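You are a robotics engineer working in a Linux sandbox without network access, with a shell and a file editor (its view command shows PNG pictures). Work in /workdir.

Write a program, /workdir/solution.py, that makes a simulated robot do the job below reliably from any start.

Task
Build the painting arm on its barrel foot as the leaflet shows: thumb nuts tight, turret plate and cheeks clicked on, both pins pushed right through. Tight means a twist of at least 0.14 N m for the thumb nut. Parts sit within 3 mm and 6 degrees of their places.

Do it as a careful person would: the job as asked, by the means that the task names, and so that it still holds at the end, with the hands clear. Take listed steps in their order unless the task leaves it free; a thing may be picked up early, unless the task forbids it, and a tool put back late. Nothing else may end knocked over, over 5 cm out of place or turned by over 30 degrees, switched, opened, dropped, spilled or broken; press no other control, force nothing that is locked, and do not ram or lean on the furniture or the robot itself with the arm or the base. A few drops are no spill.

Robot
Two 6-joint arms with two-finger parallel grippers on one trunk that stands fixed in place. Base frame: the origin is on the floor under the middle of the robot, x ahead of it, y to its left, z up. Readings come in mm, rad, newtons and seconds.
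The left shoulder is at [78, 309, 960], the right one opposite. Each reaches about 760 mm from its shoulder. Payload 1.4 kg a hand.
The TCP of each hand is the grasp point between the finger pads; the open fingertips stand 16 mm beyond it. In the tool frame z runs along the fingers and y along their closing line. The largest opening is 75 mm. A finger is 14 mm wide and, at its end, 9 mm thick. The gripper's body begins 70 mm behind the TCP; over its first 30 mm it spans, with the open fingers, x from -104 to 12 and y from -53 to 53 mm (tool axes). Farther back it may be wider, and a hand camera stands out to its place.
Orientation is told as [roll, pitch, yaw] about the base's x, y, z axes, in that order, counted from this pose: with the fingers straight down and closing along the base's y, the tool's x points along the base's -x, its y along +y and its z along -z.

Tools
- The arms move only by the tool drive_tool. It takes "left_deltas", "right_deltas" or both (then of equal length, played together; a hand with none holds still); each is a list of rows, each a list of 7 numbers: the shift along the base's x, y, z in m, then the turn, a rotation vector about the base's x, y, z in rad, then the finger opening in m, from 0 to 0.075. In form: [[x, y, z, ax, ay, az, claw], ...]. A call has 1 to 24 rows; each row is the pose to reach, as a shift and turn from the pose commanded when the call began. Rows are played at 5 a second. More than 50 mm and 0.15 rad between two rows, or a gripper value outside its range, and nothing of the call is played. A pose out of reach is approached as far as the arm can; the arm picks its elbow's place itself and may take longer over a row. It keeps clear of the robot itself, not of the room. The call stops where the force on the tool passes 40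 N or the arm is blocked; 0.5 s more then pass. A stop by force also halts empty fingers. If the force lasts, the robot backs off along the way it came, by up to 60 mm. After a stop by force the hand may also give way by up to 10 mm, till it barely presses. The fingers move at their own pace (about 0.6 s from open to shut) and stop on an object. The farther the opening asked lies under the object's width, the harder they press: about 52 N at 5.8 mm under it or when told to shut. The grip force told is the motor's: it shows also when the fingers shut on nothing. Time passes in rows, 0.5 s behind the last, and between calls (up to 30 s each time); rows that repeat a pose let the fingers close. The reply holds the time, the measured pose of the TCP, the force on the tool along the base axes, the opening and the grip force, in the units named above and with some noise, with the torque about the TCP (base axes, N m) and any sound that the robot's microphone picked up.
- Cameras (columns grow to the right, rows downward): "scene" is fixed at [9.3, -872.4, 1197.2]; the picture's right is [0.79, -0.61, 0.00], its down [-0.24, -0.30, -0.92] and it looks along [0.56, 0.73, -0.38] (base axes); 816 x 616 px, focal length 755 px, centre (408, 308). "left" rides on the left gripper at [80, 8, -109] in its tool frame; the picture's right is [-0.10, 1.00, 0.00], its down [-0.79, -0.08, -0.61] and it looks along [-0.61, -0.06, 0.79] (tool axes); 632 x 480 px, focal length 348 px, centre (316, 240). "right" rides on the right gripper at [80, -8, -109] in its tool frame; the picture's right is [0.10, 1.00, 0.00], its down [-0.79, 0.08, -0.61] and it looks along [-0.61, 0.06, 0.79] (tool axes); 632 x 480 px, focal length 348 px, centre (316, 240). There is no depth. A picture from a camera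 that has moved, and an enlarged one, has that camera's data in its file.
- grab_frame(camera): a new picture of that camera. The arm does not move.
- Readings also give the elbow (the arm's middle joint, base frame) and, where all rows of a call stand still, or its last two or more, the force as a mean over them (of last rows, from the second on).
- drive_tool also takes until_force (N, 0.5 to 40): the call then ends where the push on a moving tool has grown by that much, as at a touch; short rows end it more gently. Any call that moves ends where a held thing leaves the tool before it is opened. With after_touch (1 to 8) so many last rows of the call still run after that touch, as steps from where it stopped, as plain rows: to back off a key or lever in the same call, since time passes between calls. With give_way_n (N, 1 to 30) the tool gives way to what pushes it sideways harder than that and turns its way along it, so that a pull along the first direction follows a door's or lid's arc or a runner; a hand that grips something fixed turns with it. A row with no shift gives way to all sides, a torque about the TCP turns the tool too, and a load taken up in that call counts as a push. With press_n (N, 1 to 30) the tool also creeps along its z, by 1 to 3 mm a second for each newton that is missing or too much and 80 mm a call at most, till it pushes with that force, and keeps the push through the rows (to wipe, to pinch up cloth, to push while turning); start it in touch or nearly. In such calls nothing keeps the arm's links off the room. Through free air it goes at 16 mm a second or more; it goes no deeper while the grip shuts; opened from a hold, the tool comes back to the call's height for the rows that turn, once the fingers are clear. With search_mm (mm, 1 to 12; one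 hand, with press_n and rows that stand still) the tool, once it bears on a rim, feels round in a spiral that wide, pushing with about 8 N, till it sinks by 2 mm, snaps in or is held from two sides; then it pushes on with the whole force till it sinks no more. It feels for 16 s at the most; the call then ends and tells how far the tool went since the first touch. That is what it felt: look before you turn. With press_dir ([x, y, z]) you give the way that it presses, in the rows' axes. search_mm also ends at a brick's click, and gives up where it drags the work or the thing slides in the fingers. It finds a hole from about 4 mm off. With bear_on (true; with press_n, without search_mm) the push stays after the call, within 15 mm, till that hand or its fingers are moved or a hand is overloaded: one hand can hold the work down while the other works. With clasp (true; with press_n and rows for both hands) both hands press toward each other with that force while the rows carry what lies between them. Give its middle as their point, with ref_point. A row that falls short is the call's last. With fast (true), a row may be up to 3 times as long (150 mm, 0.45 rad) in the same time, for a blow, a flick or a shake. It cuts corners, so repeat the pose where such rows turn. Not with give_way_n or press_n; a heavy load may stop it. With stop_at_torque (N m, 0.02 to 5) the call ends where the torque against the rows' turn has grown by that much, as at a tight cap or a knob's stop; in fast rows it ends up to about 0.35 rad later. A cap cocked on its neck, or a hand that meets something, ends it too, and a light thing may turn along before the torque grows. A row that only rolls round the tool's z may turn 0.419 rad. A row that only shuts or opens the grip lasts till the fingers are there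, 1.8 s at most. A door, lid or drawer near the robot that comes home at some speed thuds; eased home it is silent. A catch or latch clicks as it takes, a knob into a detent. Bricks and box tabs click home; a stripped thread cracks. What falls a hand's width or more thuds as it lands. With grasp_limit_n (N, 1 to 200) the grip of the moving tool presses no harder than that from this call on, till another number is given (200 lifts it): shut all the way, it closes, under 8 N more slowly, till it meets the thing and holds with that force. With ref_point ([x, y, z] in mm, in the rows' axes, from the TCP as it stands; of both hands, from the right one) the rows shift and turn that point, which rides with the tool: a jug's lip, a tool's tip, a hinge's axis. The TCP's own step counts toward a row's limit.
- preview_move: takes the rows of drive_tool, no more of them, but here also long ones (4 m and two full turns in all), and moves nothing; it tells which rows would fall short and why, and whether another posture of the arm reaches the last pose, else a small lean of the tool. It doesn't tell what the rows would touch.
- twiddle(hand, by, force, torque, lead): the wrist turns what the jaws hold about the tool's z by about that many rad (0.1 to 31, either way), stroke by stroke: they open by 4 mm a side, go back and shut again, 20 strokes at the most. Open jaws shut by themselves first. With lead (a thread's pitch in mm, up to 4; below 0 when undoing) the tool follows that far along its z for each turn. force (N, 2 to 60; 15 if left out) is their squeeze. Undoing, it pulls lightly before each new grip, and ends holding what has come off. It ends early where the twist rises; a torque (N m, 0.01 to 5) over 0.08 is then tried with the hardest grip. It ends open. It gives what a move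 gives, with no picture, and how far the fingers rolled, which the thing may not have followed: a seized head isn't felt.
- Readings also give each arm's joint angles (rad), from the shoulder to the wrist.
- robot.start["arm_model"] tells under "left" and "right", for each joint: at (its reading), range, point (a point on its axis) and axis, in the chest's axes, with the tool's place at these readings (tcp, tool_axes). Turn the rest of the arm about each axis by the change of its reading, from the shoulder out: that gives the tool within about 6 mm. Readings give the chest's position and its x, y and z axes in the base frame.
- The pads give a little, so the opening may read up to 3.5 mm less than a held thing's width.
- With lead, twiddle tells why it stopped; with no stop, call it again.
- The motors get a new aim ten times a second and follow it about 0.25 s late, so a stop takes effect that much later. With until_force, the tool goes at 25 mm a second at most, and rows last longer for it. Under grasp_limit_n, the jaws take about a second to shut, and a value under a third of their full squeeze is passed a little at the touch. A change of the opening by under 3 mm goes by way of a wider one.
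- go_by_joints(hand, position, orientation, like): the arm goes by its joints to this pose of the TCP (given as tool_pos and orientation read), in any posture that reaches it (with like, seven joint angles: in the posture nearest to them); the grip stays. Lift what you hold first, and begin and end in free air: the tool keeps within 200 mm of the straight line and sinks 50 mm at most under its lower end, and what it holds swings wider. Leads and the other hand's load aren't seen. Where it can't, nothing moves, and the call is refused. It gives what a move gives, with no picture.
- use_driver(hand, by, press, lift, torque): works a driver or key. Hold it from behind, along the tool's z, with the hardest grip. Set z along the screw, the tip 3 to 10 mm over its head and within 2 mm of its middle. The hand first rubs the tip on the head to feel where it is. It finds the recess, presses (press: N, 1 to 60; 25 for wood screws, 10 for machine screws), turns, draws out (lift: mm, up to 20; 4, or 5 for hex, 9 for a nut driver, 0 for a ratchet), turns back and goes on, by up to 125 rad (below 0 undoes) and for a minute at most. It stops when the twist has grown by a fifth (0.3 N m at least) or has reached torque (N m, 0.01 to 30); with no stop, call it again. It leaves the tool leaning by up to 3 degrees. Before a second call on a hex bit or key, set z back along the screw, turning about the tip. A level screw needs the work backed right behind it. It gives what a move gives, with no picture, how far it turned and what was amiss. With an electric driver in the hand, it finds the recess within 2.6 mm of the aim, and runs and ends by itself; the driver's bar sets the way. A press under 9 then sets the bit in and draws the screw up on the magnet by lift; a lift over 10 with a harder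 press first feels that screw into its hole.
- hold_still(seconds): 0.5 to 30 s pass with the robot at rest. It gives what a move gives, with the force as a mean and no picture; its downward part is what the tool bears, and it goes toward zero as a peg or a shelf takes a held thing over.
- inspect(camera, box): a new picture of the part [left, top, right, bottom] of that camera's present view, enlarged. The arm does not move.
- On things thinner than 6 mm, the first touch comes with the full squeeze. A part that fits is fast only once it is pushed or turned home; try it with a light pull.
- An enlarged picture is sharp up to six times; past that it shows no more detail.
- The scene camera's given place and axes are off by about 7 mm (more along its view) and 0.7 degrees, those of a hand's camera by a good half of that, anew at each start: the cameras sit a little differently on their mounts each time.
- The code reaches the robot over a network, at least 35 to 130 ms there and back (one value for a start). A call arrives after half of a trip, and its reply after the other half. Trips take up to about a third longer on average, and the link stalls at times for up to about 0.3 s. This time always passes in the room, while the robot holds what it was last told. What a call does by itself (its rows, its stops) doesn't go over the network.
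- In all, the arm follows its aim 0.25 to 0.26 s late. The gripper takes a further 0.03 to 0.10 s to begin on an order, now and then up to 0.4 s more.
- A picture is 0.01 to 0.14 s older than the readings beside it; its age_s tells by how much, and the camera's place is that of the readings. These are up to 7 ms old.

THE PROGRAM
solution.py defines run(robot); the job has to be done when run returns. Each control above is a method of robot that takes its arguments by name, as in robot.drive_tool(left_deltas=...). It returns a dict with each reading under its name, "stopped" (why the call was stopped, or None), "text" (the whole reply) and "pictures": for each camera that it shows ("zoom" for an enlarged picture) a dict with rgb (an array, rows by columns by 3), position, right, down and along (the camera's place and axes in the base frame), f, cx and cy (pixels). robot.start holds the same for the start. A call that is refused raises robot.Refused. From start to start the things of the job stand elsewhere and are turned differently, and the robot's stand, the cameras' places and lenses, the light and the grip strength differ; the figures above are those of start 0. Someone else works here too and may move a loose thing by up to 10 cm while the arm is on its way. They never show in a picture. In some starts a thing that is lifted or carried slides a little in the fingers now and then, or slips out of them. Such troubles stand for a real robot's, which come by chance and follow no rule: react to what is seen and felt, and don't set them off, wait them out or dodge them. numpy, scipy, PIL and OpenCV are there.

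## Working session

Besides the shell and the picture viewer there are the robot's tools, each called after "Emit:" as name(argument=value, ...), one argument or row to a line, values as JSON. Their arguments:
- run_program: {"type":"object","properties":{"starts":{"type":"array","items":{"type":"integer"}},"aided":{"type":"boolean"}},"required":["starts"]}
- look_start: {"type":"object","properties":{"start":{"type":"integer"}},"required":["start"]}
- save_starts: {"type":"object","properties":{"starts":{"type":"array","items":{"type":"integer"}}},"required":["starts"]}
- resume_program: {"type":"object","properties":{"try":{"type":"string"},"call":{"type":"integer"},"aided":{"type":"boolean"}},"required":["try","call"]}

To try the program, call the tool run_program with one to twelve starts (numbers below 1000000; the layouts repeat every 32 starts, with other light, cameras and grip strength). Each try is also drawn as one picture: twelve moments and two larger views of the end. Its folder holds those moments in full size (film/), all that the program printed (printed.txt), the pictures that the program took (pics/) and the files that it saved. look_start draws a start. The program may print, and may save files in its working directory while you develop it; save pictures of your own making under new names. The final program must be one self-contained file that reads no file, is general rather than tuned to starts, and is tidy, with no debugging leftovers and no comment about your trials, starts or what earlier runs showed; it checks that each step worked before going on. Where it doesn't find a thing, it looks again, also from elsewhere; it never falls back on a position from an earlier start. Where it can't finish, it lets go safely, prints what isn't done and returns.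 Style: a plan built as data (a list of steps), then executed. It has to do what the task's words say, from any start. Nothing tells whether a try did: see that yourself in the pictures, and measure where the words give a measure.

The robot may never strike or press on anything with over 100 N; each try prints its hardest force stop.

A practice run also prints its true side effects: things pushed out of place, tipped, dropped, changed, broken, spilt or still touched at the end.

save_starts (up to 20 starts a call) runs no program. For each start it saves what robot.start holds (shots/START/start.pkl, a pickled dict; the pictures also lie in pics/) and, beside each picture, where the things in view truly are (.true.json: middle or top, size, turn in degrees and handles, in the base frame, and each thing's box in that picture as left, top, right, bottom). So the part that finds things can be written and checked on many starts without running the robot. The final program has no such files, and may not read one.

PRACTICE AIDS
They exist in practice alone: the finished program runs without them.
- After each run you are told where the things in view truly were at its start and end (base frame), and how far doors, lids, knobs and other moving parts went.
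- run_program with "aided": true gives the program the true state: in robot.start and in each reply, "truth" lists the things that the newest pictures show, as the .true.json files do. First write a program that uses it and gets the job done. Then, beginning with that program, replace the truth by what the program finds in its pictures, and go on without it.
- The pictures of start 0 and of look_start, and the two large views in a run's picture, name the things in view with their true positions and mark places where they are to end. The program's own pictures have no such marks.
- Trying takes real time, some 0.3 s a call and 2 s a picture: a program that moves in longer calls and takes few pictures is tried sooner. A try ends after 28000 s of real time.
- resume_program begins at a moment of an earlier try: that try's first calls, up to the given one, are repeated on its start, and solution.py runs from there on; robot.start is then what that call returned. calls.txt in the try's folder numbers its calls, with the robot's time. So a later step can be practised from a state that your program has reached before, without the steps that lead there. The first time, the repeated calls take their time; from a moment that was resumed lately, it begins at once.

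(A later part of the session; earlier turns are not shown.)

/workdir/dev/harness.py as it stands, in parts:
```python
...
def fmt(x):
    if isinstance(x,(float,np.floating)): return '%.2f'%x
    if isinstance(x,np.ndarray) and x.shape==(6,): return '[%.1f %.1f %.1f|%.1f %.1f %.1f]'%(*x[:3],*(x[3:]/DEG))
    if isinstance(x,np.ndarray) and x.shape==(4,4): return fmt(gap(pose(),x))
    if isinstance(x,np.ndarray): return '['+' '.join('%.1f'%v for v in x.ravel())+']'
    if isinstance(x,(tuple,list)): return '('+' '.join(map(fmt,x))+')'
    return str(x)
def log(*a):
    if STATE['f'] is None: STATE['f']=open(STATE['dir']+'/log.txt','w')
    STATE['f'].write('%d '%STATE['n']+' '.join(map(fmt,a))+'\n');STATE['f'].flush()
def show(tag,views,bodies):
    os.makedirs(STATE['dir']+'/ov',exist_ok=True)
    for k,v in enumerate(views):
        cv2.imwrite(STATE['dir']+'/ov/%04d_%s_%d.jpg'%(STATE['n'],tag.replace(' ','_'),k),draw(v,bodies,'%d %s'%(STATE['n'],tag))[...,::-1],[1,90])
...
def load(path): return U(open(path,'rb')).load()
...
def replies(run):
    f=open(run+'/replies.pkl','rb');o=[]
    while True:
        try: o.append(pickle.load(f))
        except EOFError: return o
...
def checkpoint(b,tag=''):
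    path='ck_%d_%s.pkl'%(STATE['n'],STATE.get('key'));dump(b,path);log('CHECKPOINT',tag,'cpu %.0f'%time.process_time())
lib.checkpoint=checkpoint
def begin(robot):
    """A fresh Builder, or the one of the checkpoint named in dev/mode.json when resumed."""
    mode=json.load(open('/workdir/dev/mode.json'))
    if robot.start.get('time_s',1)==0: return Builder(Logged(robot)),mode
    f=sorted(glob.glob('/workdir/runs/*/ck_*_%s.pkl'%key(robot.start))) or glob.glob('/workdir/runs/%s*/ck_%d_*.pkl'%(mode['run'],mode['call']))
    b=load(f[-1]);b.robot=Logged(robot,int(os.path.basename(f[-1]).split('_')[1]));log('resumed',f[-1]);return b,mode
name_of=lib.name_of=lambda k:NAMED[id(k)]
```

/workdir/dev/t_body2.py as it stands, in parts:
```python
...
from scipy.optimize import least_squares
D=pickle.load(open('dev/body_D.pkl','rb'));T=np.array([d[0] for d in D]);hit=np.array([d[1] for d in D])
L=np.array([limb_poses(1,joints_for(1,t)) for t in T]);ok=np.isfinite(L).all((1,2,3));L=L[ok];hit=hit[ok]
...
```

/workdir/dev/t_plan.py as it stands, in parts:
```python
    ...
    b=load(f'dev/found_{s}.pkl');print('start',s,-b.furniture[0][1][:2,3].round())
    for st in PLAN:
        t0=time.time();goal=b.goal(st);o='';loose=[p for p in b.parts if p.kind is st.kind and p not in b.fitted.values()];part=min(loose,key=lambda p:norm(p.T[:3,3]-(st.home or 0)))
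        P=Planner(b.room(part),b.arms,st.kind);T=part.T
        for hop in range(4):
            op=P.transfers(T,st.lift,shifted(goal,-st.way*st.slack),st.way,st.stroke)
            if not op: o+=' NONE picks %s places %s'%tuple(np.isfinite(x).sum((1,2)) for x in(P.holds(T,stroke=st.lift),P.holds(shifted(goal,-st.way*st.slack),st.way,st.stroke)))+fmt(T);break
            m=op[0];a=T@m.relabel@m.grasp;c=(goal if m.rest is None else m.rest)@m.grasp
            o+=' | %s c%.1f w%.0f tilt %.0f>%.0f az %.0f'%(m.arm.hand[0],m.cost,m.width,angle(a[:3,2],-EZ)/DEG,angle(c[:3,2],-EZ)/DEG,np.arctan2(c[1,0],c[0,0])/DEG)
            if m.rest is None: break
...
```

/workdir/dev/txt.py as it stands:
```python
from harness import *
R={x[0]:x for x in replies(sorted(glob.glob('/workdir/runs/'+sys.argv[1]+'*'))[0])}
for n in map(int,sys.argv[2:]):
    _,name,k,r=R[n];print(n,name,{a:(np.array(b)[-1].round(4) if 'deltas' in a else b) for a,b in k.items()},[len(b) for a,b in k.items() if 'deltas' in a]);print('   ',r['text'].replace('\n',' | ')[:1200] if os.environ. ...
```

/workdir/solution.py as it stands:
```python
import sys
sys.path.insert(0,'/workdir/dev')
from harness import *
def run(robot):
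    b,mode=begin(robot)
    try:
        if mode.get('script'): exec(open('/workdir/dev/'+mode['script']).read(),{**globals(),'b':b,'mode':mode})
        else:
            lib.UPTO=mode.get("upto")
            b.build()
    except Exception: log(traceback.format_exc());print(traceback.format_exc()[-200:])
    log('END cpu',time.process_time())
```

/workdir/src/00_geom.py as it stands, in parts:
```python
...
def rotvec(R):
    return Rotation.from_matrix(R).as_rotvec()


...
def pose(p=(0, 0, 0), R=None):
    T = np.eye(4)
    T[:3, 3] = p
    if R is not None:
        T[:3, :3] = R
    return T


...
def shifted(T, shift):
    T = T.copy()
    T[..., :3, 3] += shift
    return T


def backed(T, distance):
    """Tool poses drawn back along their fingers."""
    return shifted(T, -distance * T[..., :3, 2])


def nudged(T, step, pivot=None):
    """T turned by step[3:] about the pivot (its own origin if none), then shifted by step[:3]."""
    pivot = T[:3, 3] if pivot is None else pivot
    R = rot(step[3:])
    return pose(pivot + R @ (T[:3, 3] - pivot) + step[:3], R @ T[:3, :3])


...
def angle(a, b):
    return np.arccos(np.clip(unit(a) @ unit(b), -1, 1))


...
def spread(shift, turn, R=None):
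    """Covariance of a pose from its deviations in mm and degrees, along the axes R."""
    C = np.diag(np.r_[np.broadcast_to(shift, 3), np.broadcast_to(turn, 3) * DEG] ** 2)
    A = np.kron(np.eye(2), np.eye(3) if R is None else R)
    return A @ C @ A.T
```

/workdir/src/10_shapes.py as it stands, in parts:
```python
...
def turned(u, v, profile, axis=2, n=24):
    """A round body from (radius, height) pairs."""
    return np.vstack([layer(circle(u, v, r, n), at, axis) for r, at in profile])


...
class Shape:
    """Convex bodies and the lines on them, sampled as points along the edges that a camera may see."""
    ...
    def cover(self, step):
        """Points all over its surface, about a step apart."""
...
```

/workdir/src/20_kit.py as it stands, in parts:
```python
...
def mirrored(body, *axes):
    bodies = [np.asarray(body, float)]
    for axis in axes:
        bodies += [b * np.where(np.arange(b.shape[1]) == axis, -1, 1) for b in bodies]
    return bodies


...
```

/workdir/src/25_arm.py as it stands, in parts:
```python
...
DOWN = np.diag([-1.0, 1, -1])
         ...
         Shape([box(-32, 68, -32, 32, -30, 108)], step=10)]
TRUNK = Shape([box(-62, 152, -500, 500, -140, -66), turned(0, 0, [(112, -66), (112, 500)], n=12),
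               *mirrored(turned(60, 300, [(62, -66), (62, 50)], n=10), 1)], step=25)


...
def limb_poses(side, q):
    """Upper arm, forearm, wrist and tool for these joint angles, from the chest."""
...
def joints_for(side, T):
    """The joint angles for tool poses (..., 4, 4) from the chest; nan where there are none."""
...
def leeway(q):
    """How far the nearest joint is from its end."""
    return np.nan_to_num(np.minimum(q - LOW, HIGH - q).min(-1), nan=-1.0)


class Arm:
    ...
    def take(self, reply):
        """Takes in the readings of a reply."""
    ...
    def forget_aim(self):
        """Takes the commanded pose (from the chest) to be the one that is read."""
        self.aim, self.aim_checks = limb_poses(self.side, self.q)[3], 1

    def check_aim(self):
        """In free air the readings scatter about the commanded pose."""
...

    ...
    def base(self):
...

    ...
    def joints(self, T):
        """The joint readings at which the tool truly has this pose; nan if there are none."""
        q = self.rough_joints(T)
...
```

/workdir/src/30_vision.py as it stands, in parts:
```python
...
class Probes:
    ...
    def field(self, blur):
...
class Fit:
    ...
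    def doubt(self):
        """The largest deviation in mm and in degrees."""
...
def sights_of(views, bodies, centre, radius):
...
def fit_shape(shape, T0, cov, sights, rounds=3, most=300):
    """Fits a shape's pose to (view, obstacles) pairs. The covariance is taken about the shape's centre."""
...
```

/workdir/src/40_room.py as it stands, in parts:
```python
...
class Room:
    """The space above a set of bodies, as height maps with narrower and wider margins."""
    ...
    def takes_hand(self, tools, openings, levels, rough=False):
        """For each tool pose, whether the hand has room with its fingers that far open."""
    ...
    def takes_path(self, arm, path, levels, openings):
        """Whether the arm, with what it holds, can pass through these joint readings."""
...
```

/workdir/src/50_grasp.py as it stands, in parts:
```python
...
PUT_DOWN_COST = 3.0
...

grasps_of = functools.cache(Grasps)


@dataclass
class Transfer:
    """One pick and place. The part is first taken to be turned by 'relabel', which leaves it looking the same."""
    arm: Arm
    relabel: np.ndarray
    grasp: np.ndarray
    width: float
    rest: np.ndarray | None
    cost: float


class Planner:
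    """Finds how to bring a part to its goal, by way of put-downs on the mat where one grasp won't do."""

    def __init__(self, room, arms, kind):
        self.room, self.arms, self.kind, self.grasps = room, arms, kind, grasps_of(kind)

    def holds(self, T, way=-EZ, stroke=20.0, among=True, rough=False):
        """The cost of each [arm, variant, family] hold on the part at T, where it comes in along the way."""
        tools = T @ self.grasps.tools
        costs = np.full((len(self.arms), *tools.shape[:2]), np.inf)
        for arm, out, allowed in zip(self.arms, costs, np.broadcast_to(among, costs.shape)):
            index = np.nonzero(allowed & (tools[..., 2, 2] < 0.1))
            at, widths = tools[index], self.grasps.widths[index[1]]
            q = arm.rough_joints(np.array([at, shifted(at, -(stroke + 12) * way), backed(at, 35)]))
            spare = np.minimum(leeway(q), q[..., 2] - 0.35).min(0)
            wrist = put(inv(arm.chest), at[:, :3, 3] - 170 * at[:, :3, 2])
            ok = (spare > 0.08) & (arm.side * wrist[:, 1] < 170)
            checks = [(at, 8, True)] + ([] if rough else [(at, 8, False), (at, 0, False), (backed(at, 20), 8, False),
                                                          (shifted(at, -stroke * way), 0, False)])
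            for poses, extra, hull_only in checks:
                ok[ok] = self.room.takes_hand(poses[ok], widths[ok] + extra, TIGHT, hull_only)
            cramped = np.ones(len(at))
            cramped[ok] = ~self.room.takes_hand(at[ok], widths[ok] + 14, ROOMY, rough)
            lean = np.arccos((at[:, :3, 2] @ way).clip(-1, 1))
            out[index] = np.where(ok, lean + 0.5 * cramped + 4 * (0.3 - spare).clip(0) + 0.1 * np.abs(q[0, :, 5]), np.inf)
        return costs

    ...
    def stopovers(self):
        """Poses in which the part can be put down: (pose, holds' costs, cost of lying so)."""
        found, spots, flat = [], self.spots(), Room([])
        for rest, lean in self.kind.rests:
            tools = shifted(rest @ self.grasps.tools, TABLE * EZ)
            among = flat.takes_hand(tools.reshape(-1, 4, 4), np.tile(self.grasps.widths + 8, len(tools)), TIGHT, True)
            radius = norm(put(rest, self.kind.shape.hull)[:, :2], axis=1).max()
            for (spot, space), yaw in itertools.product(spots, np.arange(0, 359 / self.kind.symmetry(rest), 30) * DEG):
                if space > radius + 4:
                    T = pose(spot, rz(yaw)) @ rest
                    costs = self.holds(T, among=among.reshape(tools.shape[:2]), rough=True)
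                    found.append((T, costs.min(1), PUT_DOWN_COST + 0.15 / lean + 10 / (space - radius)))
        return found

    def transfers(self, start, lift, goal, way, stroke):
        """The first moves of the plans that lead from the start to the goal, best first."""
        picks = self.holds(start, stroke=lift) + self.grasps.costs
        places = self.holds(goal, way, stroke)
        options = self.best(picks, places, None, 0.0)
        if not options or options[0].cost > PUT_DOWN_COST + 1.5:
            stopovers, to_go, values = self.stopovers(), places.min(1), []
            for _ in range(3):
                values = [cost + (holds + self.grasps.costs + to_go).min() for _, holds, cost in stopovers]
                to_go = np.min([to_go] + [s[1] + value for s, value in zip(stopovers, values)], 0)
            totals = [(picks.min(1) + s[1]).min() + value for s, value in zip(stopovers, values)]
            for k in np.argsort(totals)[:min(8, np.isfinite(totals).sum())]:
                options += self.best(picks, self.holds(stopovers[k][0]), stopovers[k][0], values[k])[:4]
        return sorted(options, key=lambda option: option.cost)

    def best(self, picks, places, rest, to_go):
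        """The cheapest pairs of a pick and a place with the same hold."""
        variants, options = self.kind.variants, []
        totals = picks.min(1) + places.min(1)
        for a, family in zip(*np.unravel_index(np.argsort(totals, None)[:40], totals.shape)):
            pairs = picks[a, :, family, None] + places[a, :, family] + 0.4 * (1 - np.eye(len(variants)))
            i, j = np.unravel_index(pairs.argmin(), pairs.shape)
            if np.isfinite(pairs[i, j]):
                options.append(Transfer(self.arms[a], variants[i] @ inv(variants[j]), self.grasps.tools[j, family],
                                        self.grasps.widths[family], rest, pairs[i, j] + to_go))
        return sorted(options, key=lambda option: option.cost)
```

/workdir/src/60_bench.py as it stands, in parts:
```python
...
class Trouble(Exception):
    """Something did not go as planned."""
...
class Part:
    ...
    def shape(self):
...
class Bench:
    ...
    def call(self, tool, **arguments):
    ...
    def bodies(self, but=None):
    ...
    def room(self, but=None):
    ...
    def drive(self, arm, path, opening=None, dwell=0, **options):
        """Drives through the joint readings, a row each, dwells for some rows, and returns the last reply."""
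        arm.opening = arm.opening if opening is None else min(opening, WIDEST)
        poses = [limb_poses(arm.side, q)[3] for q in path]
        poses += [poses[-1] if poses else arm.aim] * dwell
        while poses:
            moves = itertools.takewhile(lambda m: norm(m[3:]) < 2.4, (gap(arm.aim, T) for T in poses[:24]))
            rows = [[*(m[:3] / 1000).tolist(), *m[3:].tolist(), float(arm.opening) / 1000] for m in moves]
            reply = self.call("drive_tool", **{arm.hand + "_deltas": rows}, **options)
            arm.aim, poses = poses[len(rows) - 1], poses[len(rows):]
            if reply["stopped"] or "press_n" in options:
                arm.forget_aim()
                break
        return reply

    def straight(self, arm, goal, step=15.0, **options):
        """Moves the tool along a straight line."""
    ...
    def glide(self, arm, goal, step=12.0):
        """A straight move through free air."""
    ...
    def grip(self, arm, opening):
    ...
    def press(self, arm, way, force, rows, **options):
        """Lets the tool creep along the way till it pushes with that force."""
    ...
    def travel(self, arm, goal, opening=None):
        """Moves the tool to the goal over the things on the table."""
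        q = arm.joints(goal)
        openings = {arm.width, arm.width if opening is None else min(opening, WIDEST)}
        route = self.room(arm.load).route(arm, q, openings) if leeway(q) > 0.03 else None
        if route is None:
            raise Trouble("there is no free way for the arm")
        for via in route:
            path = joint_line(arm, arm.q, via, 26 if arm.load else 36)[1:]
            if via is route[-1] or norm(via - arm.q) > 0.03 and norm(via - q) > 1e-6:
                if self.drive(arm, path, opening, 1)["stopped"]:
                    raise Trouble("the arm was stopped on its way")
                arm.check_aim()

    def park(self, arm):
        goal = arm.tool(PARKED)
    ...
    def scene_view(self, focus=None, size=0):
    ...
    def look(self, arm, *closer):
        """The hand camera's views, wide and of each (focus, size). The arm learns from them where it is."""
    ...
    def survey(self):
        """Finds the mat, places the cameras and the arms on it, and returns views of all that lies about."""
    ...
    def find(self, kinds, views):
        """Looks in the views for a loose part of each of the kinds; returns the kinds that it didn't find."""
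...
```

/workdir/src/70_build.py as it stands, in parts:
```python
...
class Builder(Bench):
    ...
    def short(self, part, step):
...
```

```bash
cd /workdir; cat > dev/t_body3.py <<'E'
from harness import *
from scipy.optimize import least_squares
D=pickle.load(open('dev/body_D.pkl','rb'));T=np.array([d[0] for d in D]);hit=np.array([d[1] for d in D])
L=np.array([limb_poses(1,joints_for(1,t)) for t in T]);ok=np.isfinite(L).all((1,2,3));L=L[ok];hit=hit[ok]
tr=lambda f,P:np.einsum('kij,nj->kni',L[:,f,:3,:3],P)+L[:,f,None,:3,3]
F=np.r_[FINGER_ROOT.cover(8)+(0,20,0),(FINGER_ROOT.cover(8)+(0,20,0))*(1,-1,1)]
G=[tr(3,PALM.solids[0].corners),tr(3,PALM.cover(11)),tr(3,LENS.cover(8)),tr(3,F),tr(2,LIMBS[2].cover(14))]
G[0]=G[1][:,PALM.cover(11)[:,2]>-96];G[1]=G[1][:,PALM.cover(11)[:,2]<=-96]
def dist(p):
    o=[]
    for P,m in zip(G,p[2:]):
        d=np.maximum(vec(-62,-500,p[0])-P,P-vec(152,500,p[1]));o.append((norm(d.clip(0),axis=2)+np.minimum(d.max(2),0)).min(1)-m)
    return np.array(o)
p0=np.r_[-140,-66,10,10,10,10,10.]
def res(p):
    d=dist(p).min(0);return np.where(hit,(d+.5).clip(0),(.5-d).clip(0))
r=least_squares(res,p0,loss='soft_l1',f_scale=3,max_nfev=40);p=r.x;d=dist(p);print(r.cost,p,np.bincount(d.argmin(0)[hit>0]))
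w=d.argmin(0);d=d.min(0);print('hit',np.percentile(d[hit>0],[50,80,90,95,99,100]),'free',np.percentile(d[hit==0],[0,1,5,10,20]))
for k in np.argsort(-d*hit)[:8]: print('H %.0f'%d[k],w[k],L[k,3,:3,3].round(),L[k,3,:3,2],L[k,3,:3,0])
for k in np.argsort(d*(1-hit))[:12]: print('F %.0f'%d[k],w[k],L[k,3,:3,3].round(),L[k,3,:3,2],L[k,3,:3,0],put(L[k,3],(88,0,-121)).round())
E
python dev/t_body3.py
```

```text
4527.556964650084 [-150.72 -107.96   10.9  -142.23    0.08   19.68    7.48] [ 50   0 141 207  27]
hit [-3.19  2.28  4.24  6.34 14.6  39.66] free [-40.91 -36.84 -20.98  -9.14  -0.9 ]
H 40 3 [ 220. -308. -132.] [ 0.05  0.05 -1.  ] [-1.   -0.01 -0.05]
H 27 3 [ 220. -358. -137.] [ 0.06 -0.03 -1.  ] [-0.96  0.29 -0.06]
H 24 3 [ 220. -238. -145.] [ 0.31  0.19 -0.93] [-0.95  0.05 -0.31]
H 22 3 [ 220. -256. -142.] [ 0.26  0.08 -0.96] [-0.95  0.18 -0.24]
H 15 0 [ 290.   40. -139.] [ 0.79  0.43 -0.45] [ 0.15 -0.83 -0.53]
H 14 3 [ 220. -289. -148.] [ 0.28 -0.07 -0.96] [-0.91  0.29 -0.29]
H 14 2 [ 310. -238. -207.] [ 0.69  0.05 -0.72] [-0.66 -0.37 -0.65]
H 12 2 [ 300. -212. -165.] [ 0.63 -0.64 -0.44] [-0.55  0.04 -0.84]
F -41 3 [ 180. -471. -148.] [ 0.29 -0.23 -0.93] [-0.22  0.93 -0.29] [ 125. -362.  -62.]
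F -40 3 [ 180. -457. -157.] [ 0.26  0.04 -0.96] [-0.28  0.96 -0.04] [ 123. -377.  -44.]
F -38 3 [ 180. -442. -166.] [ 0.35  0.49 -0.8 ] [-0.59  0.78  0.22] [  86. -433.  -50.]
F -38 3 [ 180. -483. -203.] [-0.01  0.01 -1.  ] [-0.1   0.99  0.01] [ 172. -397.  -81.]
F -37 3 [ 180. -498. -197.] [ 0.77  0.18 -0.62] [-0.64  0.12 -0.76] [  31. -509. -189.]
F -37 3 [ 180. -474. -178.] [ 0.06 -0.06 -1.  ] [-0.42  0.9  -0.08] [ 136. -387.  -65.]
F -36 3 [ 180. -496. -158.] [-0.04  0.06 -1.  ] [0.84 0.55 0.  ] [ 258. -454.  -38.]
F -36 3 [ 180. -439. -156.] [ 0.12  0.01 -0.99] [-0.53  0.85 -0.06] [ 119. -365.  -40.]
F -35 3 [ 180. -451. -141.] [ 0.16 -0.05 -0.99] [ 0.09  1.   -0.04] [ 168. -357.  -25.]
F -32 3 [ 230. -436. -174.] [-0.14  0.17 -0.98] [0.66 0.75 0.03] [ 306. -391.  -53.]
F -31 3 [ 220. -497. -147.] [ 0.19 -0.32 -0.93] [ 0.82  0.57 -0.03] [ 269. -408.  -37.]
F -31 3 [ 180. -454. -161.] [-0.14 -0.04 -0.99] [-0.23  0.97 -0.01] [ 177. -363.  -42.]
```

```bash
cd /workdir; sed -i 's/vec(-62,-500,p\[0\])-P,P-vec(152,500,p\[1\])/vec(-62,-p[7],p[0])-P,P-vec(152,500,p[1])/; s/p0=np.r_\[-140,-66,10,10,10,10,10.\]/p0=np.r_[-140,-66,10,10,10,10,10.,390]/; s/\[:8\]/[:5]/; s/\[:12\]/[:6]/' dev/t_body3.py; python dev/t_body3.py
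```

```text
1455.2425870582813 [-167.37 -106.41   10.8    -2.22   -0.64   22.13    7.01  423.08] [ 43   0 132 227  23]
hit [-4.07  0.8   2.74  5.09 13.81 37.09] free [-12.58  -7.64  -4.8   -2.53  -0.25]
H 37 3 [ 220. -308. -132.] [ 0.05  0.05 -1.  ] [-1.   -0.01 -0.05]
H 25 3 [ 220. -358. -137.] [ 0.06 -0.03 -1.  ] [-0.96  0.29 -0.06]
H 21 3 [ 220. -238. -145.] [ 0.31  0.19 -0.93] [-0.95  0.05 -0.31]
H 19 3 [ 220. -256. -142.] [ 0.26  0.08 -0.96] [-0.95  0.18 -0.24]
H 14 0 [ 290.   40. -139.] [ 0.79  0.43 -0.45] [ 0.15 -0.83 -0.53]
F -13 4 [ 310.   36. -177.] [ 0.75 -0.11 -0.65] [ 0.02 -0.98  0.19] [221. -37. -82.]
F -10 3 [ 210. -431. -153.] [ 0.55  0.55 -0.63] [-0.79  0.09 -0.61] [  74. -489. -130.]
F -9 3 [ 180.  -75. -161.] [ 0.06  0.11 -0.99] [-0.99  0.1  -0.05] [ 85. -79. -45.]
F -8 3 [ 180. -386. -174.] [ 0.08  0.   -1.  ] [-1.   -0.04 -0.08] [  83. -390.  -60.]
F -8 3 [ 270.   88. -213.] [-0.   -0.02 -1.  ] [ 0.97 -0.23 -0.  ] [356.  70. -92.]
F -8 3 [ 180.  -84. -147.] [ 0.    0.01 -1.  ] [-0.99  0.15 -0.  ] [ 93. -72. -26.]
```

```bash
cd /workdir
python - <<'E'
p='src/25_arm.py';s=open(p).read()
s=s.replace('''TRUNK = Shape([box(-62, 152, -500, 500, -140, -66), turned(0, 0, [(112, -66), (112, 500)], n=12),
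               *mirrored(turned(60, 300, [(62, -66), (62, 50)], n=10), 1)], step=25)
''','''TRUNK = Shape([box(-62, 152, -425, 425, -167, -104), turned(0, 0, [(112, -104), (112, 500)], n=12),
               *mirrored(turned(60, 300, [(62, -104), (62, 50)], n=10), 1)], step=25)


def off_the_trunk(tools):
    """For tool poses from the chest, whether the robot would let the gripper come that near to its platform."""
    points = np.r_[box(-96, 7, -46, 46, -70, -47), box(-32, 7, -30, 30, -10, 5), box(-60, 7, -38, 38, -33, -13)]
    heights = (points @ tools[:, :3, :3].swapaxes(1, 2) + tools[:, None, :3, 3]) @ TRUNK.solids[0].normals.T
    return norm((heights + TRUNK.solids[0].offsets).clip(0), axis=2).min(1) > 28
''')
open(p,'w').write(s)
p='src/50_grasp.py';s=open(p).read()
s=s.replace('''            ok = (spare > 0.08) & (arm.side * wrist[:, 1] < 170)
''','''            ok = (spare > 0.08) & (arm.side * wrist[:, 1] < 170)
            ok[ok] = off_the_trunk(inv(arm.base()) @ at[ok])
''')
s=s.replace('''grasps_of = functools.cache(Grasps)
''','''grasps_of = functools.cache(Grasps)


class Pokes:
    """The ways to set the shut fingertips just short of a point of a part, to push it along the way."""

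    def __init__(self, point, way):
        tip, found = box(-7, 7, -8.5, 8.5, 6, 16.3), []
        for yaw, pitch, roll in itertools.product(*(np.arange(*r) * DEG for r in ((0, 360, 30), (0, 80, 10), (0, 360, 30)))):
            R = rz(yaw) @ ry(-pitch) @ rz(roll - yaw) @ DOWN
            corners = tip @ R.T
            foremost = corners[corners @ way > (corners @ way).max() - 1.5]
            if len(foremost) > 1 and (pitch or not yaw):
                found.append(pose(point - 4 * way - foremost.mean(0), R))
        self.tools, self.widths = np.array([found]), np.zeros(len(found))
''')
s=s.replace('''    def __init__(self, room, arms, kind):
        self.room, self.arms, self.kind, self.grasps = room, arms, kind, grasps_of(kind)
''','''    def __init__(self, room, arms, kind, grasps=None):
        self.room, self.arms, self.kind, self.grasps = room, arms, kind, grasps or grasps_of(kind)
''')
open(p,'w').write(s)
p='src/60_bench.py';s=open(p).read()
s=s.replace('''            if reply["stopped"] or "press_n" in options:
                arm.forget_aim()
                break
''','''            arm.synced = getattr(arm, "synced", 0) and not (reply["stopped"] or "press_n" in options)  # DEV
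            if "out of reach" in reply["text"]:
                arm.forget_aim()
                raise Trouble("the arm could not get there")
            if reply["stopped"] or "press_n" in options:
                arm.forget_aim()
                break
''')
s=s.replace('''                    raise Trouble("the arm was stopped on its way")
                arm.check_aim()
''','''                    raise Trouble("the arm was stopped on its way")
                arm.check_aim()
        resync(self, arm)  # DEV
''')
open(p,'w').write(s)
p='dev/harness.py';s=open(p).read()
s=s.replace("def begin(robot):","""def resync(b,arm):
    if MODE.get('resync') and not getattr(arm,'synced',0) and not arm.load:
        W=pose(arm.read[:3,3]-limb_poses(arm.side,arm.q)[3][:3,3])@arm.aim;arm.synced=1
        b.call('go_by_joints',hand=arm.hand,position=W[:3,3].round(1).tolist(),orientation=Rotation.from_matrix(W[:3,:3]@DOWN).as_euler('xyz').tolist())
lib.resync=resync;MODE={}
def begin(robot):""")
s=s.replace("""    mode=json.load(open('/workdir/dev/mode.json'))
""","""    mode=json.load(open('/workdir/dev/mode.json'));mode.update(mode.get(os.getcwd().split('start')[-1],{}));MODE.update(mode);lib.ONLY=mode.get('only');log(os.getcwd())
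""")
open(p,'w').write(s)
E
cat > src/55_plan.py <<'E'
# ---------------------------------------------------------------- the plan

@dataclass
class Step:
    """One part to fit. Its place is given in the frame of the earlier step's part that takes it."""
    name: str
    kind: Kind
    on: str
    place: tuple
    stroke: float                 # how far it goes in
    home: tuple | None = None     # its holder on the mat, if it has one
    lift: float = 20.0            # how far it has to be lifted to come free
    way: np.ndarray = field(default_factory=lambda: -EZ)
    nose: tuple = (0, 0, 0)       # the point that goes in first
    back: tuple | None = None     # where a fingertip may push it home
    slacks: tuple = (0,)          # how far short of its place it may be let go
    force: float = 4.0
    finish: str = "seat"


PLAN = [
    Step("battery", BATTERY, "barrel", (0, -33.6, 12), 34, slacks=(0, 5, 10)),
    Step("base servo", SERVO, "barrel", (0, 0, 18), 28, nose=(0, 10, 0), slacks=(0, 5, 12)),
    Step("far spacer", SPACER, "barrel", (42, 0, 46), 30, slacks=(0, 6)),
    Step("near spacer", SPACER, "barrel", (-42, 0, 46), 30, slacks=(0, 6)),
    Step("bridge plate", BRIDGE, "barrel", (0, 0, 58), 20, home=(-35, 125, 8)),
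    Step("far thumb nut", NUT, "barrel", (42, 0, 63), 13, slacks=(5.5,), finish="screw"),
    Step("near thumb nut", NUT, "barrel", (-42, 0, 63), 13, slacks=(5.5,), finish="screw"),
    Step("bearing ring", RING, "base servo", (0, 0, 45), 15, home=(-30, 205, 8), slacks=(0, 4)),
    Step("turret plate", TURRET, "base servo", (0, 0, 51), 9, home=(70, 180, 8), back=(0, 0, 9.9), force=15,
         finish="click"),
    Step("far cheek", CHEEK, "turret plate", (15.1, 24.5, 0), 10, home=(70, 280, 1), back=(0, 0, 53.9), force=15,
         finish="click"),
    Step("near cheek", CHEEK, "turret plate", (-15.1, 24.5, 0), 10, home=(-5, 280, 1), back=(0, 0, 53.9), force=15,
         finish="click"),
    Step("upper link", LINK, "turret plate", (0, 24.5, 3.8), 50, home=(80, -320, 0), lift=30),
    Step("shoulder pin", SHOULDER_PIN, "upper link", (-18.1, 0, 38.2), 44, home=(-130, -130, 15), way=EX,
         nose=(44, 0, 0), back=(-12, 0, 0), slacks=(10, 18, 26), finish="push"),
    Step("forearm", FOREARM, "upper link", (0, 0, 100.2), 31, nose=(0, 0, -14)),
    Step("elbow pin", ELBOW_PIN, "upper link", (-11.9, 0, 100.2), 32, home=(-130, -190, 15), way=EX,
         nose=(32, 0, 0), back=(-12, 0, 0), slacks=(6, 12, 18), finish="push"),
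    Step("wrist block", BLOCK, "forearm", (0, -83.9, 2.1), 19.5, force=2),
    Step("wrist servo", WRIST_SERVO, "wrist block", (0, 18, 5.8), 16, slacks=(0, 3, 7), force=2),
    Step("brush", BRUSH, "wrist block", (0, -18, 21.8), 68, home=(-80, -310, 70), lift=75, nose=(0, 0, -68),
         slacks=(3,), force=2),
]


E
python - <<'E'
p='/workdir/src/50_grasp.py';s=open(p).read()
a=s.index("    def transfers(");b=s.index("    def best(")
s=s[:a]+'''    def transfers(self, start, goal, step):
        """The first moves of the plans that lead from the start to the step's goal, best first."""
        picks = self.holds(start, stroke=step.lift) + self.grasps.costs
        by_slack = np.array([self.holds(shifted(goal, -slack * step.way), step.way, step.stroke - slack) + 0.4 * k
                             for k, slack in enumerate(step.slacks)])
        places = by_slack.min(0)
        options = self.best(picks, places, np.take(step.slacks, by_slack.argmin(0)))
        if not options or options[0].cost > PUT_DOWN_COST + 1.5:
            stopovers, to_go, values = self.stopovers(), places.min(1), []
            for _ in range(3):
                values = [cost + (holds + self.grasps.costs + to_go).min() for _, holds, cost in stopovers]
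                to_go = np.min([to_go] + [s[1] + value for s, value in zip(stopovers, values)], 0)
            totals = [(picks.min(1) + s[1]).min() + value for s, value in zip(stopovers, values)]
            for k in np.argsort(totals)[:min(8, np.isfinite(totals).sum())]:
                rest = stopovers[k][0]
                options += self.best(picks, self.holds(rest) + values[k], np.zeros(picks.shape), rest)[:4]
        return sorted(options, key=lambda option: option.cost)

'''+s[b:]
s=s.replace("def best(self, picks, places, rest, to_go):","def best(self, picks, places, slacks, rest=None):").replace("self.grasps.widths[family], rest, pairs[i, j] + to_go))","self.grasps.widths[family], rest, slacks[a, j, family], pairs[i, j]))")
s=s.replace("    rest: np.ndarray | None\n","    rest: np.ndarray | None\n    slack: float\n")
s=s.rstrip()+'''

    def sweep(self, nut, arm_in_use):
        """The arm and the grasp for the longest turn of the nut about its axis: (arm, first grasp, angle)."""
        costs = self.holds(nut, stroke=8) + self.grasps.costs + 0.5 * vec(*[a is not arm_in_use for a in self.arms])[:, None, None]
        count, worst, best = costs.shape[1], costs, (np.inf,)
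        for steps in range(1, 9):
            worst = np.maximum(worst, np.roll(costs, steps, 1))
            a, variant, family = np.unravel_index(worst.argmin(), worst.shape)
            total = worst[a, variant, family] + 6 / steps
            if total < best[0]:
                best = total, self.arms[a], self.grasps.tools[variant, family], steps * 2 * np.pi / count
        return best[1:]


'''
open(p,'w').write(s)
p='/workdir/dev/t_plan.py';s=open(p).read()
s=s.replace("P.transfers(T,st.lift,shifted(goal,-st.way*st.slack),st.way,st.stroke)","P.transfers(T,goal,st)").replace("st.slack)","st.slacks[-1])").replace("for st in PLAN:\n","b.furniture[0]=(TRUNK,b.furniture[0][1])\n    for st in PLAN:\n")
s=s.replace("o+=' | %s c%.1f w%.0f tilt","o+=' | s%d'%m.slack+' %s c%.1f w%.0f tilt")
s=s.replace("        if os.environ","""        if st.finish=='screw':
            sw=P.sweep(goal,m.arm);o+=' sweep %s %.0f tilt %.0f'%(sw[0].hand,sw[2]/DEG,angle(sw[1][:3,2],-EZ)/DEG) if sw else ' NONE sweep'
        if st.back:
            part.T=goal;pk=Pokes(vec(*st.back),st.way);c=Planner(b.room(),b.arms,st.kind,pk).holds(goal,st.way,30);k=np.unravel_index(c.argmin(),c.shape);o+=' poke %d c%.1f %s'%(np.isfinite(c).sum(),c.min(),fmt(pk.tools[0,k[2]][:3,2]))+' NONE'*int(c.min()>99)
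        if os.environ""")
open(p,'w').write(s)
E
ALL=1 python dev/t_plan.py 1 | cut -c1-220;  python dev/t_plan.py 11 | cut -c1-220
```

```text
start 1 [456.  48.]
  battery        1s  | s5 r c1.3 w17 tilt 10>10 az 180
  base servo     1s  | s0 l c1.1 w20 tilt 0>0 az 90
  far spacer     2s  | s6 l c2.3 w15 tilt 10>10 az -105
  near spacer    2s  | s6 l c2.2 w15 tilt 20>20 az 180
  bridge plate   2s  | s0 l c0.6 w40 tilt 10>10 az 180
  far thumb nut  2s  | s5 l c1.3 w20 tilt 10>10 az 150 sweep left 120 tilt 20
  near thumb nut 2s  | s5 l c0.4 w20 tilt 0>0 az -150 sweep left 120 tilt 10
  bearing ring   2s  | s4 l c1.0 w44 tilt 10>10 az 180
  turret plate   1s  | s0 l c0.8 w57 tilt 10>10 az 90 poke 157 c0.2 [0.2 -0.1 -1.0]
  far cheek      1s  | s0 l c0.5 w36 tilt 10>10 az 180 poke 110 c0.4 [0.3 -0.2 -0.9]
  near cheek     1s  | s0 l c0.7 w36 tilt 10>10 az 180 poke 134 c0.3 [0.2 -0.1 -1.0]
  upper link     1s  | s0 r c1.5 w24 tilt 40>40 az 180
  shoulder pin   3s  | s0 r c7.7 w14 tilt 0>5 az -145 @-20,-162 | s18 r c3.4 w14 tilt 35>57 az 149 poke 32 c0.4 [0.9 0.0 -0.3]
  forearm        2s  NONE picks [0 0] places [106 162][166.8 -119.6 1.3|87.4 58.1 -89.8]
  elbow pin      1s  | s18 l c3.0 w14 tilt 20>20 az -180 poke 39 c0.4 [0.9 0.0 -0.3]
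  wrist block    2s  | s0 l c3.0 w56 tilt 40>40 az 180
  wrist servo    5s  | s0 r c5.7 w12 tilt 1>0 az -150 @-14,-203 | s3 r c2.1 w12 tilt 30>30 az 180
  brush          2s  | s3 r c1.2 w13 tilt 30>30 az -150
start 11 [ 413. -102.]
  base servo     5s  NONE picks [0 0] places [154  63][-202.0 -194.9 -12.0|-0.2 0.1 -0.6]
  shoulder pin   2s  | s0 r c7.7 w14 tilt 0>5 az -175 @-21,-187 | s18 r c3.4 w14 tilt 35>40 az -180 poke 31 c0.4 [0.9 0.0 -0.3]
  elbow pin      2s  | s0 r c7.1 w14 tilt 0>8 az -172 @-16,-203 | s6 r c2.9 w14 tilt 32>40 az 180 poke 42 c0.4 [0.9 0.0 -0.3]
  wrist block    10s  | s0 r c6.3 w32 tilt 40>40 az 180 @-13,-203 | s0 r c1.1 w32 tilt 10>10 az 90
  wrist servo    6s  | s0 r c7.6 w12 tilt 30>30 az -90 @-4,-293 | s7 r c1.8 w12 tilt 20>20 az 180
```

```bash
cd /workdir; cat > src/70_build.py <<'E'
# ---------------------------------------------------------------- handling parts

PITCH, RUNNING_GRIP, FULL_GRIP = 1.0, 15, 200


def heard(reply, sound):
    return any(sound in line for line in reply["text"].splitlines() if "sound" in line or "hear" in line)


class Handler(Bench):
    def watch(self, arm, focus, size):
        """Views of the focus by the hand's camera and the fixed one."""
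        wide, close = self.look(arm, (focus, size))
        return [close, self.scene_view(focus, size), wide]

    def refit(self, part, views, *doubts):
        """Fits the part to the views from each of the doubts about its pose, and keeps the best fit if it is good."""
        sights = sights_of(views, self.bodies(part), part.centre, part.shape.radius + 8)
        fits = [fit_shape(part.shape, part.T, part.cov + doubt, sights) for doubt in doubts]
        fit = max(fits, key=lambda f: f.score - 0.02 * fits.index(f))
        log("refit", name_of(part.kind), [(f.score, gap(part.T, f.T)) for f in fits], fit.support, fit.doubt())  # DEV
        if fit.score < 0.2:
            return False
        part.T, part.cov = fit.T, 2 * fit.cov
        return True

    def examine(self, arm, part, *doubts):
        views = self.watch(arm, part.centre, 2 * part.shape.radius + 25)
        seen = self.refit(part, views, *doubts)
        show("examine", views, [(part.shape, part.T)])  # DEV
        return seen

    def refit_held(self, arm, views):
        tool = arm.tool()
        self.refit(arm.load, views, spread(0.4, 0.7), spread((3, 0.7, 3), (1.5, 8, 1.5), tool[:3, :3]))
        arm.load.in_hand = inv(tool) @ arm.load.T

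    def take_up(self, arm):
        for other in self.arms:
            if other is not arm:
                self.park(other)

    def standoff(self, arm, grasp, opening):
        room = self.room()
        for back, height in ((60, 70), (45, 60), (35, 45), (35, 0)):
            T = backed(grasp, back)
            T = shifted(T, max(0, height - put(T, 16 * EZ)[2]) * EZ)
            q = arm.joints(T)
            if leeway(q) > 0.06 and room.takes_path(arm, np.array([q]), ROOMY, [opening]):
                break
        return T

    def pick(self, part, move, lift):
        arm, part.T = move.arm, part.T @ move.relabel
        self.take_up(arm)
        room, grasp = self.room(part), part.T @ move.grasp
        approach = np.array([backed(grasp, back) for back in (0, 10, 20)])
        opening = next((move.width + extra for extra in (20, 14)
                        if room.takes_hand(approach, move.width + extra + 2, TIGHT).all()), move.width + 8)
        self.travel(arm, self.standoff(arm, grasp, opening), opening)
        if not self.examine(arm, part, spread(0.5, 1), spread((4, 4, 1), (2, 2, 8))):
            raise Trouble("the part is no longer where it was")
        grasp = part.T @ move.grasp
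        self.glide(arm, backed(grasp, 24))
        self.straight(arm, grasp, 5, until_force=15)
        log("at grasp", gap(arm.tool(), grasp), arm.force)  # DEV
        self.grip(arm, move.width - 7)
        log("closed", move.width, arm.width, gap(arm.tool(), grasp), arm.force)  # DEV
        if abs(arm.width + 1.3 - move.width) > 2:
            raise Trouble("the fingers did not close on the part")
        views = self.look(arm, (part.centre, 2 * part.shape.radius + 15))
        tool = arm.tool()
        miss = gap(pose(), inv(tool) @ grasp) * (1, 0, 1, 0, 1, 0)
        part.T = tool @ nudged(pose(), miss) @ inv(move.grasp)
        part.cov = spread((0.6, 0.6, 0.6), (1, 1.5, 1), tool[:3, :3])
        self.refit(part, views, spread(0, 0))
        show("closed", views, [(part.shape, part.T), *arm.bodies()[:2]])  # DEV
        arm.load, part.in_hand = part, inv(tool) @ part.T
        self.straight(arm, shifted(tool, lift * EZ), 10)
        log("lifted", arm.width, gap(pose(), part.in_hand @ move.grasp))  # DEV

    def release(self, arm):
        self.grip(arm, arm.width + 10)
        arm.load = None
        self.straight(arm, backed(arm.tool(), 35), 10)

    def put_down(self, arm, rest):
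        part = arm.load
        self.travel(arm, shifted(rest, 15 * EZ) @ inv(part.in_hand))
        self.refit_held(arm, self.watch(arm, part.centre, 2 * part.shape.radius + 25))
        self.glide(arm, shifted(rest, 5 * EZ) @ inv(part.in_hand))
        self.press(arm, -EZ, 2, 6)
        log("put down", gap(part.T, rest), arm.force)  # DEV
        self.release(arm)
        part.T = rest


class Builder(Handler):
    def goal(self, step):
        return self.fitted[step.on].T @ pose(step.place)

    def miss(self, part, step):
        return gap(part.T @ pose(step.nose), self.goal(step) @ pose(step.nose))

    def short(self, part, step):
        return self.miss(part, step)[:3] @ step.way

    def aside(self, part, step):
        return norm(np.cross(self.miss(part, step)[:3], step.way))

    def tool_at(self, arm, step, short):
        """The tool's pose with the held part that far short of its place."""
        return shifted(self.goal(step), -short * step.way) @ inv(arm.load.in_hand)

    def sight(self, arm, step):
        """Measures the held part and the one that takes it."""
        part, parent = arm.load, self.fitted[step.on]
        mouth = put(shifted(self.goal(step), -step.stroke * step.way), step.nose)
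        views = self.watch(arm, (mouth + part.centre) / 2, 2 * part.shape.radius + norm(mouth - part.centre) / 2 + 25)
        self.refit(parent, views, spread(0.2, 0.2))
        self.refit_held(arm, views)
        show("sight", views, [(part.shape, part.T), (parent.shape, parent.T)])  # DEV
        log("MISS", self.miss(part, step), arm.force)  # DEV

    def line_up(self, arm, step):
        for _ in range(3):
            self.glide(arm, self.tool_at(arm, step, step.stroke + 4))
            self.sight(arm, step)
            if self.aside(arm.load, step) < 1.0:
                break

    def insert(self, arm, step, slack):
        part = arm.load
        self.travel(arm, self.tool_at(arm, step, step.stroke + 12))
        self.sight(arm, step)
        for attempt in range(3):
            self.line_up(arm, step)
            for _ in range(2):
                stopped = self.straight(arm, self.tool_at(arm, step, slack - 2), 4, until_force=8)["stopped"]
                log("pushed", self.miss(part, step), arm.force)  # DEV
                if not stopped or arm.force @ step.way < -4 or self.short(part, step) < slack + 1.5:
                    break
            if self.short(part, step) > step.stroke - 3:
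                self.sight(arm, step)
                self.press(arm, step.way, 6, 10, search_mm=3)
                log("searched", self.miss(part, step), arm.force)  # DEV
            if self.short(part, step) < step.stroke - 3 and (step.finish == "click" or self.short(part, step) > slack + 2):
                self.press(arm, step.way, step.force + 4, 10)
                log("pressed", self.miss(part, step), arm.force)  # DEV
            self.sight(arm, step)
            if self.short(part, step) < slack + 2:
                return
            self.straight(arm, shifted(arm.tool(), -(step.stroke + 4 - self.short(part, step)) * step.way), 6)
        raise Trouble("it would not go in")

    def poke(self, part, step):
        """Pushes the part home with the shut fingertips."""
        pokes, left = Pokes(vec(*step.back), step.way), max(self.short(part, step), 0)
        room = Room(self.bodies(part) + self.furniture + [(part.shape, self.goal(step))])
        costs = Planner(room, self.arms, part.kind, pokes).holds(self.goal(step), step.way, left + 5)
        a, _, k = np.unravel_index(costs.argmin(), costs.shape)
        arm, poke = self.arms[a], pokes.tools[0, k]
        log("poke", arm.hand, costs.min(), poke)  # DEV
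        self.take_up(arm)
        self.travel(arm, shifted(part.T @ poke, -15 * step.way), 0)
        self.examine(arm, part, spread(0.5, 1))
        self.glide(arm, part.T @ poke)
        self.press(arm, step.way, step.force + 2, int(left / 2.5) + 10)
        log("poked", gap(arm.tool(), self.goal(step) @ poke), arm.force)  # DEV
        part.T = self.goal(step)
        self.straight(arm, shifted(arm.tool(), -20 * step.way), 10)
        return arm

    def screw(self, arm, nut, step):
        """Turns the nut down, stroke by stroke, and tightens it."""
        nut.T = shifted(self.goal(step), -self.short(nut, step) * step.way)
        arm, grasp, sweep = Planner(self.room(nut), self.arms, NUT).sweep(self.goal(step), arm)
        log("sweep", arm.hand, grasp, sweep / DEG)  # DEV

        def stroke(*angles):
            return [arm.joints(nut.T @ pose(R=rz(-a)) @ grasp) for a in np.linspace(*angles)]

        self.take_up(arm)
        self.travel(arm, backed(nut.T @ grasp, 35), 28)
        self.look(arm)
        self.glide(arm, nut.T @ grasp)
        for count in range(40):
            self.drive(arm, [], 0, 1, grasp_limit_n=RUNNING_GRIP)
            before, width = arm.torque, arm.width
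            nut.T = shifted(nut.T, PITCH * sweep / (2 * np.pi) * step.way)
            reply = self.drive(arm, stroke(0, sweep, int(sweep / 0.13) + 2)[1:], dwell=1, stop_at_torque=0.1)
            log("stroke", count, width, before * 100, arm.torque * 100, arm.force, gap(arm.tool(), nut.T @ pose(R=rz(-sweep)) @ grasp))  # DEV
            if reply["stopped"]:
                break
            self.drive(arm, [], 28, 1, grasp_limit_n=FULL_GRIP)
            self.drive(arm, stroke(sweep, 0, int(sweep / 0.13) + 2)[1:], dwell=1)
            if count % 3 == 2:
                seen = Part(NUT, nut.T, spread((0.3, 0.3, 1), 0.3))
                self.parts.remove(nut)
                self.examine(arm, seen, spread(0, 0))
                self.parts.append(nut)
                nut.T = shifted(self.goal(step), -self.short(seen, step) * step.way)
                log("NUT", self.short(nut, step))  # DEV
                if self.short(nut, step) < 0.3:
                    break
        for k in range(3):
            self.drive(arm, [], 28, 1, grasp_limit_n=FULL_GRIP)
            now = -rotvec((inv(nut.T) @ arm.tool() @ inv(grasp))[:3, :3])[2]
            self.drive(arm, stroke(now, 0, int(abs(now) / 0.13) + 3)[1:], dwell=1)
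            self.grip(arm, 0)
            before = arm.torque
            reply = self.drive(arm, stroke(0, 0.7, 24)[1:], dwell=1, stop_at_torque=0.25)
            log("tighten", before * 100, arm.torque * 100, arm.force, gap(arm.tool(), nut.T @ grasp))  # DEV
            if reply["stopped"]:
                break
        self.release(arm)
        return arm

    def fit(self, step):
        loose = [p for p in self.parts if p.kind is step.kind and p not in self.fitted.values()]
        part = min(loose, key=lambda p: norm(p.T[:3, 3] - (step.home or self.goal(step)[:3, 3])))
        for _ in range(4):
            move = Planner(self.room(part), self.arms, step.kind).transfers(part.T, self.goal(step), step)[0]
            arm = move.arm
            log("plan", arm.hand, move.cost, move.width, move.slack, move.rest, part.T @ move.relabel @ move.grasp)  # DEV
            self.pick(part, move, step.lift)
            if move.rest is None:
                break
            self.put_down(arm, move.rest)
        self.insert(arm, step, move.slack)
        self.release(arm)
        if step.finish == "screw":
            arm = self.screw(arm, part, step)
        elif step.finish == "push":
            self.examine(arm, part, spread(0.5, 1), spread(2, 3))
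            log("LET GO", self.miss(part, step))  # DEV
            arm = self.poke(part, step)
        else:
            part.T = self.goal(step)
        self.examine(arm, part, spread(0.5, 1), spread((1, 1, 4), 3))
        log("PLACED", step.name, self.miss(part, step))  # DEV
        self.fitted[step.name] = part

    def build(self):
        if not self.arms:
            self.find([SERVO, FOREARM, BATTERY, NUT, NUT, BLOCK, WRIST_SERVO, SPACER, SPACER], self.survey())
        for step in PLAN:
            if ONLY and step.name not in ONLY: continue  # DEV
            if step.name not in self.fitted:
                checkpoint(self, step.name)  # DEV
                if step.name == UPTO: return  # DEV
                self.fit(step)
E
sed -i 's/print(traceback.format_exc()\[-200:\])/print(traceback.format_exc()[-70:])/' solution.py
cat > dev/mode.json <<'E'
{"resync":1,"1":{"only":["far spacer","near spacer","bridge plate","far thumb nut","near thumb nut"]},
 "9":{"only":["base servo","turret plate","far cheek","near cheek","upper link","shoulder pin","forearm","elbow pin","wrist block","wrist servo","brush"]},
 "15":{"only":["base servo","turret plate","far cheek","near cheek","upper link","shoulder pin","forearm","elbow pin"]}}
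E
cat > dev/lg.sh <<'E'
#!/bin/bash
# lg.sh RUN [from-regex] [to-regex]: the log without the chatter
f=$(ls -d /workdir/runs/$1* | head -1)/log.txt
grep -v -e ' look ' -e ' find ' -e flips ${KEEP:+-e zzzz} $f | { [ -n "$REFIT" ] && cat || grep -v refit; } | sed -e 's/STOP stopped in/STOP/; s/the force on the tool changed by as much as was asked.*//; s/.press_dir.: \[[^]]*\]//; s/drive_tool//' | sed -n "/${2:-.}/,/${3:-END}/p" | cut -c1-${W:-210}
E
chmod +x dev/lg.sh
```

```text
(no output)
```

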